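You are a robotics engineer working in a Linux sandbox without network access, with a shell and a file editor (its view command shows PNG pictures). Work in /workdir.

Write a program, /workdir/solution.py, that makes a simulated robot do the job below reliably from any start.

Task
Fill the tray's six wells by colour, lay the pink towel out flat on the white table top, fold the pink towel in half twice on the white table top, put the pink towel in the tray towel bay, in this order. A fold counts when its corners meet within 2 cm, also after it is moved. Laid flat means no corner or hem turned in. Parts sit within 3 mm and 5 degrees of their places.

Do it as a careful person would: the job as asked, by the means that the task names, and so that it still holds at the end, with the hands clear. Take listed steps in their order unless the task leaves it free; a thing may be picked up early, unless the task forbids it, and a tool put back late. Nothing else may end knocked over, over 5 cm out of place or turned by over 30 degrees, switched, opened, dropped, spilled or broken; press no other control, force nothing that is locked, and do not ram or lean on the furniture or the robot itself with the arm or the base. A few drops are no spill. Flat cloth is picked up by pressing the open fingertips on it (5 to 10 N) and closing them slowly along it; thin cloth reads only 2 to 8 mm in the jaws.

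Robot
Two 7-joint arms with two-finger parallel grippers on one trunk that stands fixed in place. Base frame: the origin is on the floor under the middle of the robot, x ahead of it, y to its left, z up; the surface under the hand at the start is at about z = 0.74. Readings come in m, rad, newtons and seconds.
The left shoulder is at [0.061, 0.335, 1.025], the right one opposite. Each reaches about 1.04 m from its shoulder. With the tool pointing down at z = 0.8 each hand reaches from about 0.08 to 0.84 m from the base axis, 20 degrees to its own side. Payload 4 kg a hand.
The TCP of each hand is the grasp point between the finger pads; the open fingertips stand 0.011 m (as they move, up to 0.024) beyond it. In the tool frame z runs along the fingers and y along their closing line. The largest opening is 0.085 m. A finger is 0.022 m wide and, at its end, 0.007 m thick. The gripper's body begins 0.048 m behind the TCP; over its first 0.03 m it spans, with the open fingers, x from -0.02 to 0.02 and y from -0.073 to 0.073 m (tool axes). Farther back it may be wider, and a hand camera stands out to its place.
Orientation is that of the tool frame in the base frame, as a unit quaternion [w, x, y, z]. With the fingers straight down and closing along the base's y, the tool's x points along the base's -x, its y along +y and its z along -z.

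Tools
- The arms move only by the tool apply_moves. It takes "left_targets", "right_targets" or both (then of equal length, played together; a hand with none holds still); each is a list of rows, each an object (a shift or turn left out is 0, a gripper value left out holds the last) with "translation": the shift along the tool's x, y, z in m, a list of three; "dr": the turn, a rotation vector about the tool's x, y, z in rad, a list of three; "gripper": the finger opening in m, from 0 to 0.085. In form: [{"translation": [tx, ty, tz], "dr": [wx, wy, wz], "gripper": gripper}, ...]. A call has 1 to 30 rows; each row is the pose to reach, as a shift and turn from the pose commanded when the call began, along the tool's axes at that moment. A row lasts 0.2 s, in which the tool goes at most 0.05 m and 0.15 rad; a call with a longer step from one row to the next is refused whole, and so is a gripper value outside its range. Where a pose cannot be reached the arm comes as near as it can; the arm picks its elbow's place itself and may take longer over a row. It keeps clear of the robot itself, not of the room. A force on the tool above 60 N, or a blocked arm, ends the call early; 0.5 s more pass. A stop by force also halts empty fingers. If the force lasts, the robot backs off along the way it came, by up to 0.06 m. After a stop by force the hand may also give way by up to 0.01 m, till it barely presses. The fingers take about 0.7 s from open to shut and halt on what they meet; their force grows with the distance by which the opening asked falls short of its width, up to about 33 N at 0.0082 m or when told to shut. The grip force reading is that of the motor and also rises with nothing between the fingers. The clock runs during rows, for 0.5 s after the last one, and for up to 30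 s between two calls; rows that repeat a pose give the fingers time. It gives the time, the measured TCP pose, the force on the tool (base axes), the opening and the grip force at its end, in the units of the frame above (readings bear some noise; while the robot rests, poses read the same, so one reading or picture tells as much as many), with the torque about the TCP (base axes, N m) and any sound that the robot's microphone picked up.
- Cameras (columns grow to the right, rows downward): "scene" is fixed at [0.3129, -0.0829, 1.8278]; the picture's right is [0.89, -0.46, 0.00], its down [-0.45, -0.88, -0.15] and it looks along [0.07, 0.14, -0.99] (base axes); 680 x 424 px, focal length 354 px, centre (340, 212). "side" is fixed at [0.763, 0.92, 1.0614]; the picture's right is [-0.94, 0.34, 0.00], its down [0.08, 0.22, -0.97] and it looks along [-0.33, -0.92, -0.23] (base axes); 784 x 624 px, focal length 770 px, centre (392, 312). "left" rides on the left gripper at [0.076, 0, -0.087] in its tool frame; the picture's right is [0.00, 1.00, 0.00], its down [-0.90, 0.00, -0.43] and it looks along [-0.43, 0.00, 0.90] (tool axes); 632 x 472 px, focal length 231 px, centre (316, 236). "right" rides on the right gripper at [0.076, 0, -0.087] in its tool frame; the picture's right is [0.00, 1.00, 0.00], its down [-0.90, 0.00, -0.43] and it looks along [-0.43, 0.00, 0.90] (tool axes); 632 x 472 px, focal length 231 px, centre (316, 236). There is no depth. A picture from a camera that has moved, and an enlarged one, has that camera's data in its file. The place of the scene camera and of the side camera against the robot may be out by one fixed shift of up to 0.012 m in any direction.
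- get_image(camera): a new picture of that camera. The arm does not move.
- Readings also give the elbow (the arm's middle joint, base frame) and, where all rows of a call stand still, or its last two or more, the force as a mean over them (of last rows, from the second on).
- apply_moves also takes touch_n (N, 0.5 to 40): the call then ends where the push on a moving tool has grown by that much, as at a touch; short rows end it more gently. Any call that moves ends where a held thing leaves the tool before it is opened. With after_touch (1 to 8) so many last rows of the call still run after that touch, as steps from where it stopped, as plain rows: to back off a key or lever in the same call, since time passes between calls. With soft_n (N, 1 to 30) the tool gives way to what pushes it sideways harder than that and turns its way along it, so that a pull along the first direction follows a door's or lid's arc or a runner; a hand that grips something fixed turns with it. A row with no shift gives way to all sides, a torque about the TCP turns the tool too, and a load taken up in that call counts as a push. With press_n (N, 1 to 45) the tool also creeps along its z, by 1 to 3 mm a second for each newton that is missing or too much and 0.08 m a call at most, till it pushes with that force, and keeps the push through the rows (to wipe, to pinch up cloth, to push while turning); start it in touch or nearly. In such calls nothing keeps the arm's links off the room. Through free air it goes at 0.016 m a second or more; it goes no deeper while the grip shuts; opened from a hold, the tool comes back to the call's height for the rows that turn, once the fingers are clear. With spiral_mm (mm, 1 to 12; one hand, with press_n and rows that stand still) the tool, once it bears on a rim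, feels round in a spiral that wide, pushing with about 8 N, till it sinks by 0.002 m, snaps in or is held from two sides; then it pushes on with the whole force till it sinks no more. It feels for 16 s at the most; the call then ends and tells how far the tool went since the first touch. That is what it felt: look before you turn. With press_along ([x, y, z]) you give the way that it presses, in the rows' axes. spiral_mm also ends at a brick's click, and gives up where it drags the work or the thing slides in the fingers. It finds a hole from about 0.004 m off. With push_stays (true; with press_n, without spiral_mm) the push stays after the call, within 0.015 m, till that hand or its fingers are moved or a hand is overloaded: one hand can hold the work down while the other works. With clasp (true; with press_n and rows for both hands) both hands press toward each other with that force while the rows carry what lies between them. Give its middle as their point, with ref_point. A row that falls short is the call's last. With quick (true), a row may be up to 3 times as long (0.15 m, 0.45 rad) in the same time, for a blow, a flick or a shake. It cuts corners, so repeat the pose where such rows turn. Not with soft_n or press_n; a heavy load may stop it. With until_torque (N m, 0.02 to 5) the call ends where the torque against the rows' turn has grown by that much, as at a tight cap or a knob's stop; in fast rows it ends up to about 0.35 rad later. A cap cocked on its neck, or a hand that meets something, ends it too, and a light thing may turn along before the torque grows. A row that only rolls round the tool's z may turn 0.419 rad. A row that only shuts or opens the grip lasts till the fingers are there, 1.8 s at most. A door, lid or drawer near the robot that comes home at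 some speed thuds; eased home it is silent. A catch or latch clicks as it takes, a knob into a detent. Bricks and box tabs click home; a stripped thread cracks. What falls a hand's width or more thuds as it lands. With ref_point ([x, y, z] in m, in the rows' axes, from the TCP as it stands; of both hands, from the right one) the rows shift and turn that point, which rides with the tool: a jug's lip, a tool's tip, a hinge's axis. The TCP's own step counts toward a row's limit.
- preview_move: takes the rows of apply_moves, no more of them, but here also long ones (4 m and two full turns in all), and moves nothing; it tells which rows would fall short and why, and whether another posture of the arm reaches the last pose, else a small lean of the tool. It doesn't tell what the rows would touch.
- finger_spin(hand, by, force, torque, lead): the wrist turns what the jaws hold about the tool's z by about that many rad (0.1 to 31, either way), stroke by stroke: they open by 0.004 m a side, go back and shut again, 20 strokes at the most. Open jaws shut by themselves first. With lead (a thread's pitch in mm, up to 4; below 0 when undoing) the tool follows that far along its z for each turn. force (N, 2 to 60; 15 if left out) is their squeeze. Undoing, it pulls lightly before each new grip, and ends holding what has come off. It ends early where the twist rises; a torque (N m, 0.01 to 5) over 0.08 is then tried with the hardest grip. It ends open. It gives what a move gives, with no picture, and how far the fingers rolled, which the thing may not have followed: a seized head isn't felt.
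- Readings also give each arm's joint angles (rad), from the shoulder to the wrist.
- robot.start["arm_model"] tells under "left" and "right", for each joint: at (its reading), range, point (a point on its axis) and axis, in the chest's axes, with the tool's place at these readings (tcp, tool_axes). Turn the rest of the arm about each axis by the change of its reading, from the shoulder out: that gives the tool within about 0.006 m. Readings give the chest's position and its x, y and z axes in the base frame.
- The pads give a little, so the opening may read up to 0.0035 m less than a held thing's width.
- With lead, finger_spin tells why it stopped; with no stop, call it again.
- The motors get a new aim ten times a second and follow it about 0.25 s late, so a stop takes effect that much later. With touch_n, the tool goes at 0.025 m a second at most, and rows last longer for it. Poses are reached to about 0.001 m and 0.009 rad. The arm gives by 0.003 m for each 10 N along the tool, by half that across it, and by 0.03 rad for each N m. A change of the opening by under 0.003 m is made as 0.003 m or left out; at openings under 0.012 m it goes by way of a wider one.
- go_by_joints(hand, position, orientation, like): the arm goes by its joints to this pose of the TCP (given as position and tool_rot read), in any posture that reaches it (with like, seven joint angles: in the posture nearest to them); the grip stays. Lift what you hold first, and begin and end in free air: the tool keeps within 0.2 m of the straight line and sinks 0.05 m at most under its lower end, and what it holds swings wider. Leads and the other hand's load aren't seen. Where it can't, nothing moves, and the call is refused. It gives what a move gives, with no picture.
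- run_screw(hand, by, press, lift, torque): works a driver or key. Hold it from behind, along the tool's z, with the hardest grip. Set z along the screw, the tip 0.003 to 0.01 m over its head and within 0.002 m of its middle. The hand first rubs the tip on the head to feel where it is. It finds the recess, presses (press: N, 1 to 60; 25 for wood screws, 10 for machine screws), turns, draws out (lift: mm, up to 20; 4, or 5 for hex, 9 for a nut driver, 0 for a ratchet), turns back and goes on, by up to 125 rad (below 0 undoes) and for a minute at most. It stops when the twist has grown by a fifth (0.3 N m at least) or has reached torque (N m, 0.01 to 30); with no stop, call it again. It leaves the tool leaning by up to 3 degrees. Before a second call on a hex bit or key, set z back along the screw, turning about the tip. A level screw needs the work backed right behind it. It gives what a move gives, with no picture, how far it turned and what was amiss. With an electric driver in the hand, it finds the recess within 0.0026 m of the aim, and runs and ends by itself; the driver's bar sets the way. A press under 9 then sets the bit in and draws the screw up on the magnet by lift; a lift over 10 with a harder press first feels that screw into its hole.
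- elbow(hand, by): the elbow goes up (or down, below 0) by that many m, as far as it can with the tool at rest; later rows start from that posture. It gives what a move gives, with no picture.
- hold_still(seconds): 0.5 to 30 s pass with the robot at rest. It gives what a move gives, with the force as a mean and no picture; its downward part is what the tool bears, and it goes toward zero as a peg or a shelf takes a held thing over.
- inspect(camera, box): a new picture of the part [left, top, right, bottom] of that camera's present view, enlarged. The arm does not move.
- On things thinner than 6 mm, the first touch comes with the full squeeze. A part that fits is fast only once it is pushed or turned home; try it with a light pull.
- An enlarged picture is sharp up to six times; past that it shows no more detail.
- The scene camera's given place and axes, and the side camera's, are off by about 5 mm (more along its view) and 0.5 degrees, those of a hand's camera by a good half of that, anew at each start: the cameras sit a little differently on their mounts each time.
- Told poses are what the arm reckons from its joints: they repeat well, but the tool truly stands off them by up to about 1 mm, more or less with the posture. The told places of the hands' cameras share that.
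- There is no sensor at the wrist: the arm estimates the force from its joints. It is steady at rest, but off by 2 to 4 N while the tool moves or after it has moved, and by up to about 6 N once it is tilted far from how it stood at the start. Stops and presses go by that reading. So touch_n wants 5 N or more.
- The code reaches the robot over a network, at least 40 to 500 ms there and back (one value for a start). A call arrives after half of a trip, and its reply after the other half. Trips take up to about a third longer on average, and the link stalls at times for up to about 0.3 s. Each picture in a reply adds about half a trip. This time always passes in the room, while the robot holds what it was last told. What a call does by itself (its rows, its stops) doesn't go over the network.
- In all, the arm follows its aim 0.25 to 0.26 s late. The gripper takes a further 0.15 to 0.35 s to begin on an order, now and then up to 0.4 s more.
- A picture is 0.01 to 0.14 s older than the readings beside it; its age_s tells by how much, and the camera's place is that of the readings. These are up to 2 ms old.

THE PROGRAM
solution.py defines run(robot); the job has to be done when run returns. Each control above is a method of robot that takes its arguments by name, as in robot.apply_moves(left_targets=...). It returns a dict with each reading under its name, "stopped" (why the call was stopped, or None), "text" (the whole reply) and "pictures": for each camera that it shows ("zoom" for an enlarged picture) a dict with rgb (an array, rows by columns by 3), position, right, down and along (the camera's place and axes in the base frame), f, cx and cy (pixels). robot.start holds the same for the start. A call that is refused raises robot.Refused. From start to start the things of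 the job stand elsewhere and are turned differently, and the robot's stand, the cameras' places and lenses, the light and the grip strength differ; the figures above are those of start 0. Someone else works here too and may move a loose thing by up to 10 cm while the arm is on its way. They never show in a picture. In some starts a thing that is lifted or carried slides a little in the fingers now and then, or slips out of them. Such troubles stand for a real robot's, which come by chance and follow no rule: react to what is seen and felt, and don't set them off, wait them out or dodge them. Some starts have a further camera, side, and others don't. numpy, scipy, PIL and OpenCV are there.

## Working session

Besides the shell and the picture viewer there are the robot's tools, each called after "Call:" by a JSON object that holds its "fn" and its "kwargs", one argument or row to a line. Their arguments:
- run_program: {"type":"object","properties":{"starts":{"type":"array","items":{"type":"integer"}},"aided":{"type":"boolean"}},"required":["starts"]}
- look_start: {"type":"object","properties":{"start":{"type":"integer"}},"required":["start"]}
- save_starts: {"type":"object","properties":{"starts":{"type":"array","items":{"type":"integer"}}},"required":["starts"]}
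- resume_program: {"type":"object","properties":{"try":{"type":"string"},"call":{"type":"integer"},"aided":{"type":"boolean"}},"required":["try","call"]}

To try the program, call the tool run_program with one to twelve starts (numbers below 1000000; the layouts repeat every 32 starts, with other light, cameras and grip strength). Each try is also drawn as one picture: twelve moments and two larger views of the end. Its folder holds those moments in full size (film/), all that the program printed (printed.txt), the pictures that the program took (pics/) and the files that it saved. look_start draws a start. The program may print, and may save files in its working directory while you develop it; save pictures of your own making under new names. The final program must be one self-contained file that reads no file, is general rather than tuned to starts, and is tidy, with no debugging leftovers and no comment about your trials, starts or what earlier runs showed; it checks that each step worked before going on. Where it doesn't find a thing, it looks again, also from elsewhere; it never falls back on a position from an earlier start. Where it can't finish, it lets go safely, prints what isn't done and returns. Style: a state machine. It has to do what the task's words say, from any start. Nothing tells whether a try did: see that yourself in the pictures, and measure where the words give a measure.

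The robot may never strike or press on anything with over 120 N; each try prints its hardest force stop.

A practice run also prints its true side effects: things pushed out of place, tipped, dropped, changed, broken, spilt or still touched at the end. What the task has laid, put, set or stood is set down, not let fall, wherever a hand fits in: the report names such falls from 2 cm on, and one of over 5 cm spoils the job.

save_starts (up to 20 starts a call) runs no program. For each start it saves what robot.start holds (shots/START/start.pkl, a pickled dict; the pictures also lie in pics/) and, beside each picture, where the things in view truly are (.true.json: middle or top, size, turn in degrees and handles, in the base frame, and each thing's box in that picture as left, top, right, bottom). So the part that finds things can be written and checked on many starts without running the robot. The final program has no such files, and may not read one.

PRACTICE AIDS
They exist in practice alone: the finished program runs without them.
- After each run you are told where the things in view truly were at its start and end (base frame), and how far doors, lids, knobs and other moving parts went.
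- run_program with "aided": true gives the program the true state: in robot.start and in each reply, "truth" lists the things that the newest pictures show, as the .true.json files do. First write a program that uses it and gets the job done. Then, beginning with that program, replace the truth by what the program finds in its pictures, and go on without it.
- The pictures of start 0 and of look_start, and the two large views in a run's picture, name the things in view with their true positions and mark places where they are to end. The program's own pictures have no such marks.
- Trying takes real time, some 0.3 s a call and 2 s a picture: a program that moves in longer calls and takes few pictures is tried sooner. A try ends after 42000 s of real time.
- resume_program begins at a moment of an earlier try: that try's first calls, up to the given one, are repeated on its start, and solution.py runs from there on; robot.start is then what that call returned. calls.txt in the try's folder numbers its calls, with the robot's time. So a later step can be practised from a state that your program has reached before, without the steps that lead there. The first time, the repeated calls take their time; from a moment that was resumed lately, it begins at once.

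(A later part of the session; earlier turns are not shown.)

```bash
cd /workdir/runs; awk '/== grasp purple/{p=1} /set down purple/{exit} p{print}' 106_start138/log.txt | grep KEEP; ls 106_start138/pics | wc -l; awk '$0 ~ /44[0-9]\.|45[0-9]\./' 106_start138/calls.txt | cut -c1-140 | head -24; cd ..; sed -n '/^# -* the parts and the tray/,/^class Tray/p' solution.py; sed -n '/^# -* filling the wells/,/^class WellFiller/p' solution.py; cat runs/1*/log.txt runs/09[7]*/log.txt runs/07[5-8]*/log.txt| grep "held purple" | grep TILT | awk '$NF>3' | cut -c1-140
```

```text
1218
252 441.3 s apply_moves
253 442.7 s apply_moves
254 447.6 s apply_moves
255 448.0 s get_image
256 448.6 s inspect
257 451.4 s apply_moves
258 453.1 s apply_moves
259 454.9 s apply_moves
260 455.3 s get_image
261 456.0 s inspect
262 458.1 s apply_moves
780 1443.7 s apply_moves
781 1444.1 s get_image
782 1444.6 s inspect
783 1445.2 s get_image
784 1449.8 s apply_moves
785 1455.5 s apply_moves
786 1455.9 s get_image
787 1456.4 s inspect
788 1457.0 s get_image
# ------------------------------------------------------------------ the parts and the tray

@dataclass(frozen=True)
class Kind:
    """A part's shape: radii at heights above its foot, as far as it has its colour."""
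    colour: str
    profile: tuple
    height: float
    grip_at: float      # height of the place that is taken between the pads
    plain_at: tuple     # heights without a label
    label_at: float = None

    @property
    def radius(self):
        return max(r for r, _ in self.profile)

    @property
    def has_head(self):
        return self.colour == "purple"

    @property
    def flat_top(self):
        return self.profile[-1][1] == self.height

    @property
    def grip_width(self):
        return 2 * (HEAD_RADIUS if self.has_head else self.radius)


HEAD_RADIUS, HEAD_AT, HEAD_HALF = 0.009, 0.104, 0.025
HEAD_PROFILE = ((0.005, -0.018), (0.009, -0.014), (0.009, 0.014), (0.005, 0.018))
KINDS = {k.colour: k for k in (
    Kind("green", ((.026, 0), (.027, .001), (.027, .045), (.026, .046)), .046, .037, (.008, .025, .042)),
    Kind("orange", ((.019, 0), (.020, .001), (.020, .0485), (.0185, .050)), .050, .038, (.006, .040, .048), .028),
    Kind("black", ((.0155, 0), (.0165, .001), (.0165, .0505), (.015, .052)), .052, .039, (.007, .042, .050), .0295),
    Kind("red", ((.010, 0), (.011, .001), (.011, .0595), (.009, .062)), .062, .044, (.008, .045, .058), .030),
    Kind("blue", ((.013, 0), (.014, .001), (.014, .062), (.012, .069)), .086, .050, (.006, .016, .056), .039),
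    Kind("purple", ((.005, 0), (.006, .001), (.006, .088)), .113, .091, (.030, .050, .070, .104)))}

TRAY_HEIGHT = 0.024
TRAY_FLOOR = 0.005
RING_WIDTH = 0.006
TRAY_HALF = np.array([0.109, 0.152])    # along the row of wells, and from the bay to the wells
BAY_SHIFT = -0.044
BAY_HALF = 0.101
CIRCLE = heading(np.linspace(0, 2 * math.pi, 48, endpoint=False))


class Part:
    """A part at a place; the z of rot is its axis, the x that of the roller's head."""

    def __init__(self, kind, foot, rot=np.eye(3)):
        self.kind, self.foot, self.rot = kind, np.array(foot, float), rot

    def at(self, height):
        return self.foot + height * self.rot[:, 2]

    @property
    def tilt(self):
        return math.acos(np.clip(self.rot[2, 2], -1, 1))

    def unlike(self, other):
        """Whether another part of this kind is turned so that its outline is clearly another."""
        alike = np.diag(self.rot.T @ other.rot)
        return (min(alike[2], abs(alike[0])) if self.kind.has_head else abs(alike[2])) < 0.95

    def pieces(self):
        pieces = [np.vstack([at_height(CIRCLE * r, z) for r, z in self.kind.profile])]
        if self.kind.has_head:
            head = np.vstack([at_height(CIRCLE * r, x) for r, x in HEAD_PROFILE])
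            pieces.append(head[:, [2, 0, 1]] + UP * HEAD_AT)
        return [self.foot + p @ self.rot.T for p in pieces]

    def cap(self):
        """The piece that stands on the coloured body, if there is one."""
        radius, body_top = self.kind.profile[-1]
        if self.kind.has_head or self.kind.flat_top:
            return []
        return [self.foot + np.vstack([at_height(CIRCLE * radius, z) for z in (body_top, self.kind.height)]) @ self.rot.T]

    def surface(self):
        """Points all over the part and under its overhang, for keeping clear of it."""
        kind = self.kind
        heights = np.linspace(0, kind.height, round(kind.height / 0.008))
        points = [at_height(CIRCLE[::3] * kind.radius, z) for z in heights]
        if kind.has_head:
            points += [at_height(CIRCLE[::12] * HEAD_RADIUS, x)[:, [2, 0, 1]] + UP * z
                       for x in np.linspace(-HEAD_HALF, HEAD_HALF, 7) for z in (HEAD_AT, 0.08, 0.055)]
        return self.foot + np.vstack(points) @ self.rot.T

    def fitted(self, views, freedoms, reach, above=0.0):
        """The part as its outline above a level fits the pictures best, and the share of it that fits."""
        def outline(view, foot, rot):
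            part = Part(self.kind, foot, rot)
            points, normals = silhouette(view, part.pieces(), part.cap())
            return [(self.kind.colour, points[points[:, 2] > above], normals[points[:, 2] > above])]
        foot, rot, share = fit_outline(views, outline, self.foot, self.rot, freedoms, reach)
        return Part(self.kind, foot, rot), share

    def turned(self, rotvec, height):
        """The part, turned about the place on its axis at a height."""
        rot = turn_about(rotvec) @ self.rot
        return Part(self.kind, self.at(height) - height * rot[:, 2], rot)

    def best_fitted(self, view, freedoms, offsets, swings=np.zeros((1, 3))):
        """The best of several fits that begin at offsets from here, and swung about the place of the grip."""
        fits = [Part(self.kind, self.foot + offset, self.rot).turned(swing, self.kind.grip_at).fitted([view], freedoms, 0.005)
                for offset in offsets for swing in swings]
        return max(fits, key=lambda fit: fit[1] - 8 * norm(fit[0].foot - self.foot))

    def overlap(self, view):
        """How well the part's outline and its colour cover each other near it, 0 to 1."""
        drawn = view.covered_by(self.pieces())
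        rim = max(2, round(0.006 * view.f / norm(self.foot - view.place)))
        around = (cv2.dilate(drawn, np.ones((2 * rim + 1,) * 2)) > drawn) & (view.hidden == 0)
        drawn = drawn > view.covered_by(self.cap())
        inside = drawn & (view.hidden == 0)
        mask = view.mask(self.kind.colour)
        return max(0.0, (mask[inside].sum() - mask[around].sum()) / max(inside.sum(), 0.5 * drawn.sum(), 1))


def standing_scores(view, kind, feet):
    """For each foot, how much the view looks as if the part stood there (NaN if hidden).
    The top counts most, since a glossy side seen from above mirrors the table."""
    mask = view.mask(kind.colour)
    facing = at_height(unit((view.place - feet)[:, :2]), 0.0)[:, None]
    aside = at_height(left_of(facing), 0.0)

    def ring(degrees, radius, heights):
        turn = heading(np.radians(degrees))
        around = feet[:, None] + radius * (turn[:, :1] * facing + turn[:, 1:] * aside)
        return view.project(np.concatenate([around + UP * z for z in heights], 1))
    inner = [ring([-40, 0, 40], 0.8 * kind.radius, kind.plain_at)]
    outer = [ring([-90, 90], kind.radius + 0.007, kind.plain_at[:3])]
    if kind.flat_top:
        inner.append(ring(range(0, 360, 20), kind.radius - 0.003, [kind.height]))
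        outer.append(ring(range(105, 256, 30), kind.radius + 0.005, [kind.height]))
    inner, outer = np.concatenate(inner, 1), np.concatenate(outer, 1)
    scores = view.sample(mask, inner).mean(1) - view.sample(mask, outer).mean(1)
    return np.where(view.sees(inner).mean(1) > 0.8, scores, np.nan)


def find_standing(views, kind, feet):
    """The standing part among the given feet that the views agree on best, or None."""
    scores = np.array([standing_scores(v, kind, feet) for v in views])
    agreed = np.nansum(scores, 0) / (np.isfinite(scores).sum(0) + 0.3)
    best = agreed.argmax()
    if agreed[best] < 0.25:
        return None
    able = [v for v, s in zip(views, scores) if s[best] > 0.2]
    view = min(able, key=lambda v: norm(v.place - feet[best]) / v.f)
    part = Part(kind, feet[best])
    if not kind.flat_top:
        sight = at_height(unit((feet[best] - view.place)[:2]), 0.0)
        spins = np.arange(0, math.pi, math.pi / 12) if kind.has_head else [0.0]

        def likeness(part):
            return sum(part.overlap(v) for v in able)
        part = max((Part(kind, part.foot, turn_about(UP * s)) for s in spins), key=likeness)
        part = max((Part(kind, part.foot + d * sight, part.rot) for d in np.arange(-0.021, 0.022, 0.003)), key=likeness)
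    part, _ = part.fitted([view], shifts(LEVEL, 0.004) + turns([UP], 0.3 * kind.has_head), 0.005)
    return part if part.overlap(view) > 0.2 else None


def grid(low, high, step):
    xs, ys = (np.arange(a, b, step) for a, b in zip(low, high))
    return np.stack(np.meshgrid(xs, ys, indexing="ij"), -1)


class Tray:
# ------------------------------------------------------------------ filling the wells

PAD_DEPTH = 0.012       # from the fingertips to the middle of the hold
APPROACH_GAP = 0.014    # how much wider than a part the jaws are as they come down
RELEASE_GAP = 0.007
SQUEEZES = (0.004, 0.0075)      # by how much the jaws are told to close past a part, first and if that is weak
FIRM_GRIP = 15.0
TILTS = (0.0, -0.15, 0.15, -0.3, 0.3, -0.42)
TRAVEL_HEIGHT = 0.165   # of the TCP over the table; the fingers clear every part
LEAST_FIT = {"green": 0.36, "blue": 0.27}       # of a seated part's outline; a well's own ring fits some of it
UPRIGHT = 0.06          # the largest tilt of a seated part
LEAN_IN_WELL = 0.095    # the tilt at which the top-heavy roller can come to rest in its well


def hold_pose(kind, foot, yaw, tilt):
    """The pose that holds a standing part, tilted about the jaws' closing line."""
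    pose = Pose(foot, yaw, tilt * heading(yaw))
    return pose.but(by=UP * kind.grip_at - pose.rot[:, 2] * (tip_length(kind.grip_width) - PAD_DEPTH))


def risk(clearance):
    return 30 * np.exp(-np.minimum(clearance, 0.03) / 0.002)


class Holds:
    """The reachable poses that hold a part at a place, and what each of them risks."""

    def __init__(self, arms, hand, part, gap, others, clutter, any_spin=True):
        kind = part.kind
        middle = arms.middle_yaw(hand, part.foot)
        first, count = (0.0, 24) if any_spin else (angle_of(part.rot[:, 0]), 2)
        yaws = [nearest_turn(first + 2 * math.pi * k / count, middle) for k in range(count)]
        options = [(tilt, hold_pose(kind, part.foot, yaw, tilt)) for yaw in yaws for tilt in TILTS]
        options = [(tilt, pose) for tilt, pose in options
                   if arms.reaches(hand, pose) and arms.reaches(hand, pose.but(by=UP * 0.06))]
        self.tilts = np.array([tilt for tilt, _ in options])
        self.poses = [pose for _, pose in options]

        def clearances(points):
            points = points[norm((points - part.foot)[:, :2]) < 0.14]
            return np.array([pose.clearance(kind.grip_width + gap, points).min(initial=1.0) for pose in self.poses])
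        self.own_cost = (np.abs(self.tilts) + 0.1 * np.array([pose.yaw - middle for pose in self.poses]) ** 2
                         + 0.1 * risk(clearances(clutter)))
        self.risks = {colour: risk(clearances(points)) for colour, points in others.items()}

    def best(self, present, tilt):
        """The cost and the pose of the best hold at a tilt, among the parts that are present."""
        costs = self.own_cost + sum(self.risks[colour] for colour in present if colour in self.risks)
        costs = np.where(self.tilts == tilt, costs, 1e6)
        return (costs.min(), self.poses[costs.argmin()]) if self.poses else (1e6, None)


class WellFiller:
[ 340.9] held purple [0.4083 2.8993 0.0425] share 0.3846 tilt 2.6381 err [-1.2 -3.2  0.7] TILT 5
[ 447.6] held purple [ 7.4516 -6.4132  0.1443] share 0.2273 tilt 3.4907 err [-1.7 -2.3 11.5] TILT 16
[ 454.9] held purple [1.2341 0.6769 0.0082] share 0.45 tilt 2.4142 err [-8.9  0.4 -0.4] TILT 15
[ 462.1] held purple [-0.6423  3.4654  0.2431] share 0.64 tilt 2.9891 err [-8.4 -0.8  0.9] TILT 12
[ 468.9] held purple [-1.666   0.375   0.0226] share 0.6154 tilt 0.6918 err [-8.5 -0.6 -0.4] TILT 10
[ 165.4] held purple [-0.0378 -0.2857 -0.0095] share 0.44 tilt 1.4868 err [-0.9  3.8 -0. ] TILT 5
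[ 170.9] held purple [-0.7552 -0.2396 -0.0268] share 0.44 tilt 0.7714 err [-1.4  4.2 -0.1] TILT 5
[ 176.4] held purple [-1.5425 -0.3006 -0.0008] share 0.4 tilt 0.309 err [-1.2  5.2 -0.5] TILT 5
[ 201.3] held purple [-7.3263 -3.9483  0.2218] share 0.4444 tilt 4.3126 err [-6.6  3.2 -3.7] TILT 5
[ 281.6] held purple [-0.9475 -6.1978  0.1995] share 0.5217 tilt 3.4936 err [-2.1 -4.3  0.1] TILT 4
[ 287.7] held purple [-0.0736  6.7064  0.3063] share 0.52 tilt 4.0081 err [-1.3 -1.9 -0.4] TILT 8
[ 293.6] held purple [-4.8693  5.4321  0.1867] share 0.7 tilt 3.4484 err [-3.5  0.2  0. ] TILT 5
[ 241.7] held purple [-1.4729 -9.7572  0.2657] share 0.75 tilt 5.5279 err [0.8 1.  0.6] TILT 6
[ 195.3] held purple [-1.1821 10.0824  0.2476] share 0.6 tilt 5.4761 err [-1.3  0.8  0.1] TILT 5
[ 247.6] held purple [-1.2273 -0.0389 -0.004 ] share 0.3846 tilt 0.8029 err [-1.4  4.3 -0.1] TILT 4
[ 254.9] held purple [-0.6255 -0.3175 -0.0073] share 0.4167 tilt 0.7576 err [-1.7  3.7  0.1] TILT 4
[ 262.1] held purple [-0.2629 -1.5899  0.0096] share 0.4 tilt 1.5028 err [-0.8  3.3 -0.1] TILT 4
[ 206.5] held purple [0. 0. 0.] share 0.0 tilt 1.2455 err [1.2 3.7 1.3] TILT 6
[ 212.3] held purple [-5.0916  5.1782  0.2573] share 0.7 tilt 3.1877 err [-3.2  6.1 -0.4] TILT 5
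[ 218.3] held purple [ 0.5186 -7.4028  0.0541] share 0.55 tilt 3.9858 err [-1.8  3.9 -0.7] TILT 8
[ 224.4] held purple [-0.9369 -0.1734 -0.0299] share 0.7 tilt 1.177 err [-2.   3.3 -0.1] TILT 4
[ 201.2] held purple [-0.409  -7.1107  0.2064] share 0.5435 tilt 4.5593 err [1.5 0.9 1.9] TILT 5
```

```bash
cd /workdir && python3 -c "import solution" && python3 dev/undef.py solution.py | grep -v "unused local"; wc -l solution.py; md5sum solution.py; grep -n "open(\|truth\|pickle\|imwrite\|\.save" solution.py; tail -150 solution.py
```

```text
unused globals ['run']
unused methods []
unread attrs set()
2669 solution.py
35a9714d0e8cc75f5dd9142aab339c57  solution.py
        """The right hand sets one finger on the table before the four hems and the other on the packet,
        and closes. Returns its yaw."""
        cloth, arms = self.cloth, self.arms
        outline = cloth.latest.outline - hem
        lane = outline[np.abs(outline @ self.to_far) < 0.015]
        outermost = (np.vstack([self.stack - hem, lane]) @ self.to_left).min()
        middle = hem + (outermost - STACK_GAP + STACK_OPENING / 2) * self.to_left
        yaw = nearest_turn(closing_yaw(self.to_left), arms.middle_yaw("right", (hem + self.wells.tray.top[:2]) / 2), math.pi)
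        pose = tips_at(middle, self.table_z + 2 * LAYER, yaw, STACK_LEAN * self.to_left, STACK_OPENING)
        cloth.fly({"left": cloth.aside("left")})
        cloth.nip({"right": arms.leant_into_reach("right", pose)}, STACK_OPENING, STACK_FORCE)
        cloth.check_hold(["right"])
        return yaw

    def stow(self):
        """Lifts the packet by its hems and draws it down into the bay, rolled end first."""
        cloth, arms, tray = self.cloth, self.arms, self.sight_tray()
        turn = nearest_turn(angle_of(tray.rot[:2, 1]) - angle_of(self.to_left), 0)
        along, middle = heading(angle_of(self.to_left) + turn), tray.place([0.0, BAY_SHIFT])[:2]
        end = middle - STOW_MIDDLE @ np.array([along, left_of(along)])
        hem = self.stack[:4].mean(0) - STACK_SIDE_INSET * self.to_far
        yaw = self.take_packet(hem)
        lift = [tips_at(hem + on * self.to_left, self.table_z + up, yaw, lean * self.to_left) for on, up, lean in LIFT]
        lay = [tips_at(end + on * along, self.table_z + TRAY_FLOOR + up, yaw + turn, lean * along) for on, up, lean in STOW]
        arms.go(cloth.within_reach({"right": lift + [lift[-1].towards(lay[0], k / 4) for k in range(1, 5)]}), speed=0.18, rest=2)
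        if arms.width("right") < FOUR_LAYERS - 0.0005 * self.thin_holds:
            self.thin_holds += 1
            raise Setback("the jaws do not hold all four layers")
        arms.go(cloth.within_reach({"right": lay[1:]}), speed=0.1)
        arms.go({"right": arms.aim["right"].but(by=at_height(-0.010 * along, 0.006), grip=FULL_OPEN)})
        arms.go(cloth.within_reach({"right": [self.withdrawn(["right"], 0.04)["right"], arms.aim["right"].but(by=UP * 0.10)]}))
        cloth.towel_at = middle
        return "check bay"

    def check_bay(self):
        """Sees that the packet lies inside the bay, and that its corners still meet."""
        self.stowed = False
        tray = self.sight_tray()
        relief = self.cloth.relief()
        if not self.is_packet(relief, 0.005) or not tray.in_bay(relief.outline, 0.006).all():
            raise Setback("the towel does not lie neatly in the bay")
        outline = relief.oblong()[0]
        self.take_bearings(outline)
        seen = self.packet_corners("left", outline[0] - 0.005 * (self.to_far - self.to_left), TRAY_FLOOR)
        if not seen:
            raise Setback("a corner of the towel is turned back")
        if not self.corners_meet(seen):
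            raise Setback("the towel's corners no longer meet")
        self.stowed = True
        return "check all"


# ------------------------------------------------------------------ the state machine

STEPS = ("filling the wells", "laying the towel flat", "folding the towel", "putting the towel in the bay")
PATIENCE = 10           # setbacks in a row in one state
TIME_LIMIT = 10000.0
REFOLDING_TIME = 1200.0     # with less than this left, the towel stays in the bay as it is


class Job:
    def __init__(self, robot):
        self.arms = Arms(robot)
        self.eyes = Eyes(robot, self.arms)
        self.wells = wells = WellFiller(self.arms, self.eyes)
        self.rescuer = rescuer = Rescuer(wells)
        self.cloth = ClothHands(self.arms, self.eyes)
        self.spreader = spreader = Spreader(self.cloth, wells)
        self.folder = folder = Folder(self.cloth, wells)
        # Each state: the step that it serves, what it does, and the state that follows a setback.
        # What it does returns the next state.
        self.states = {
            "prepare": (0, self.prepare, "prepare"),
            "locate tray": (0, wells.locate_tray, "locate tray"),
            "survey": (0, wells.survey, "survey"),
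            "choose": (0, wells.choose, "search"),
            "approach": (0, wells.approach, "search"),
            "grasp": (0, wells.grasp, "set down"),
            "carry": (0, wells.carry, "set down"),
            "insert": (0, wells.insert, "set down"),
            "release": (0, wells.release, "search"),
            "check wells": (0, self.check_wells, "search"),
            "straighten": (0, rescuer.straighten, "search"),
            "search": (0, rescuer.search, "search"),
            "pick up": (0, rescuer.pick_up, "set down"),
            "set down": (0, rescuer.set_down, "set down"),
            "find room": (1, spreader.find_room, "find room"),
            "look at towel": (1, spreader.look, "look at towel"),
            "spread by one": (1, spreader.by_one, "put down"),
            "spread by two": (1, spreader.by_two, "put down"),
            "take out": (1, spreader.take_out, "put down"),
            "put down": (1, spreader.put_down, "look at towel"),
            "set cameras": (2, folder.set_cameras, "look at towel"),
            "first fold": (2, folder.first_fold, "put down"),
            "check first fold": (2, folder.check_first, "look at towel"),
            "compare corners": (2, folder.compare_corners, "look at towel"),
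            "match corners": (2, folder.match_corners, "put down"),
            "second fold": (2, folder.second_fold, "put down"),
            "stroke": (2, folder.stroke, "check second fold"),
            "check second fold": (2, folder.check_second, "look at towel"),
            "stow": (3, folder.stow, "put down"),
            "check bay": (3, folder.check_bay, "find room"),
            "check all": (3, self.check_all, "search"),
        }

    def prepare(self):
        """Brings both arms into their easy posture, the right one out of the way."""
        for hand in HANDS[::-1]:
            self.arms.unwind(hand)
        return "locate tray"

    def check_wells(self):
        """Goes on with the towel where it was left, once every part sits in its well."""
        self.wells.check()
        return "check bay" if self.folder.stowed else "find room"

    def check_all(self):
        """Sees that the parts are still in their wells."""
        self.cloth.fly({"right": self.cloth.aside("right")})
        self.wells.check()
        return "done"

    def withdraw(self):
        """Sets down whatever is still held, and takes the hands out of the way."""
        for action in (self.rescuer.set_down if self.wells.held else self.spreader.put_down,
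                       lambda: self.cloth.fly({"right": self.cloth.aside("right")}),
                       lambda: self.cloth.fly({"left": self.cloth.aside("left")})):
            with contextlib.suppress(Setback):
                action()

    def run(self, state="prepare"):
        setbacks = dict.fromkeys(self.states, 0)
        while state != "done":
            step, action, after_setback = self.states[state]
            if setbacks[state] >= PATIENCE or self.arms.reading["time"] > TIME_LIMIT - REFOLDING_TIME * (state == "take out"):
                print("Not done:", ", ".join(STEPS[step:]))
                break
            try:
                following = action()
                setbacks[state] = 0
            except Setback as setback:
                print(f"{state}: {setback}")
                setbacks[state] += 1
                following = after_setback
            state = following
        self.withdraw()


def run(robot):
    Job(robot).run()
```

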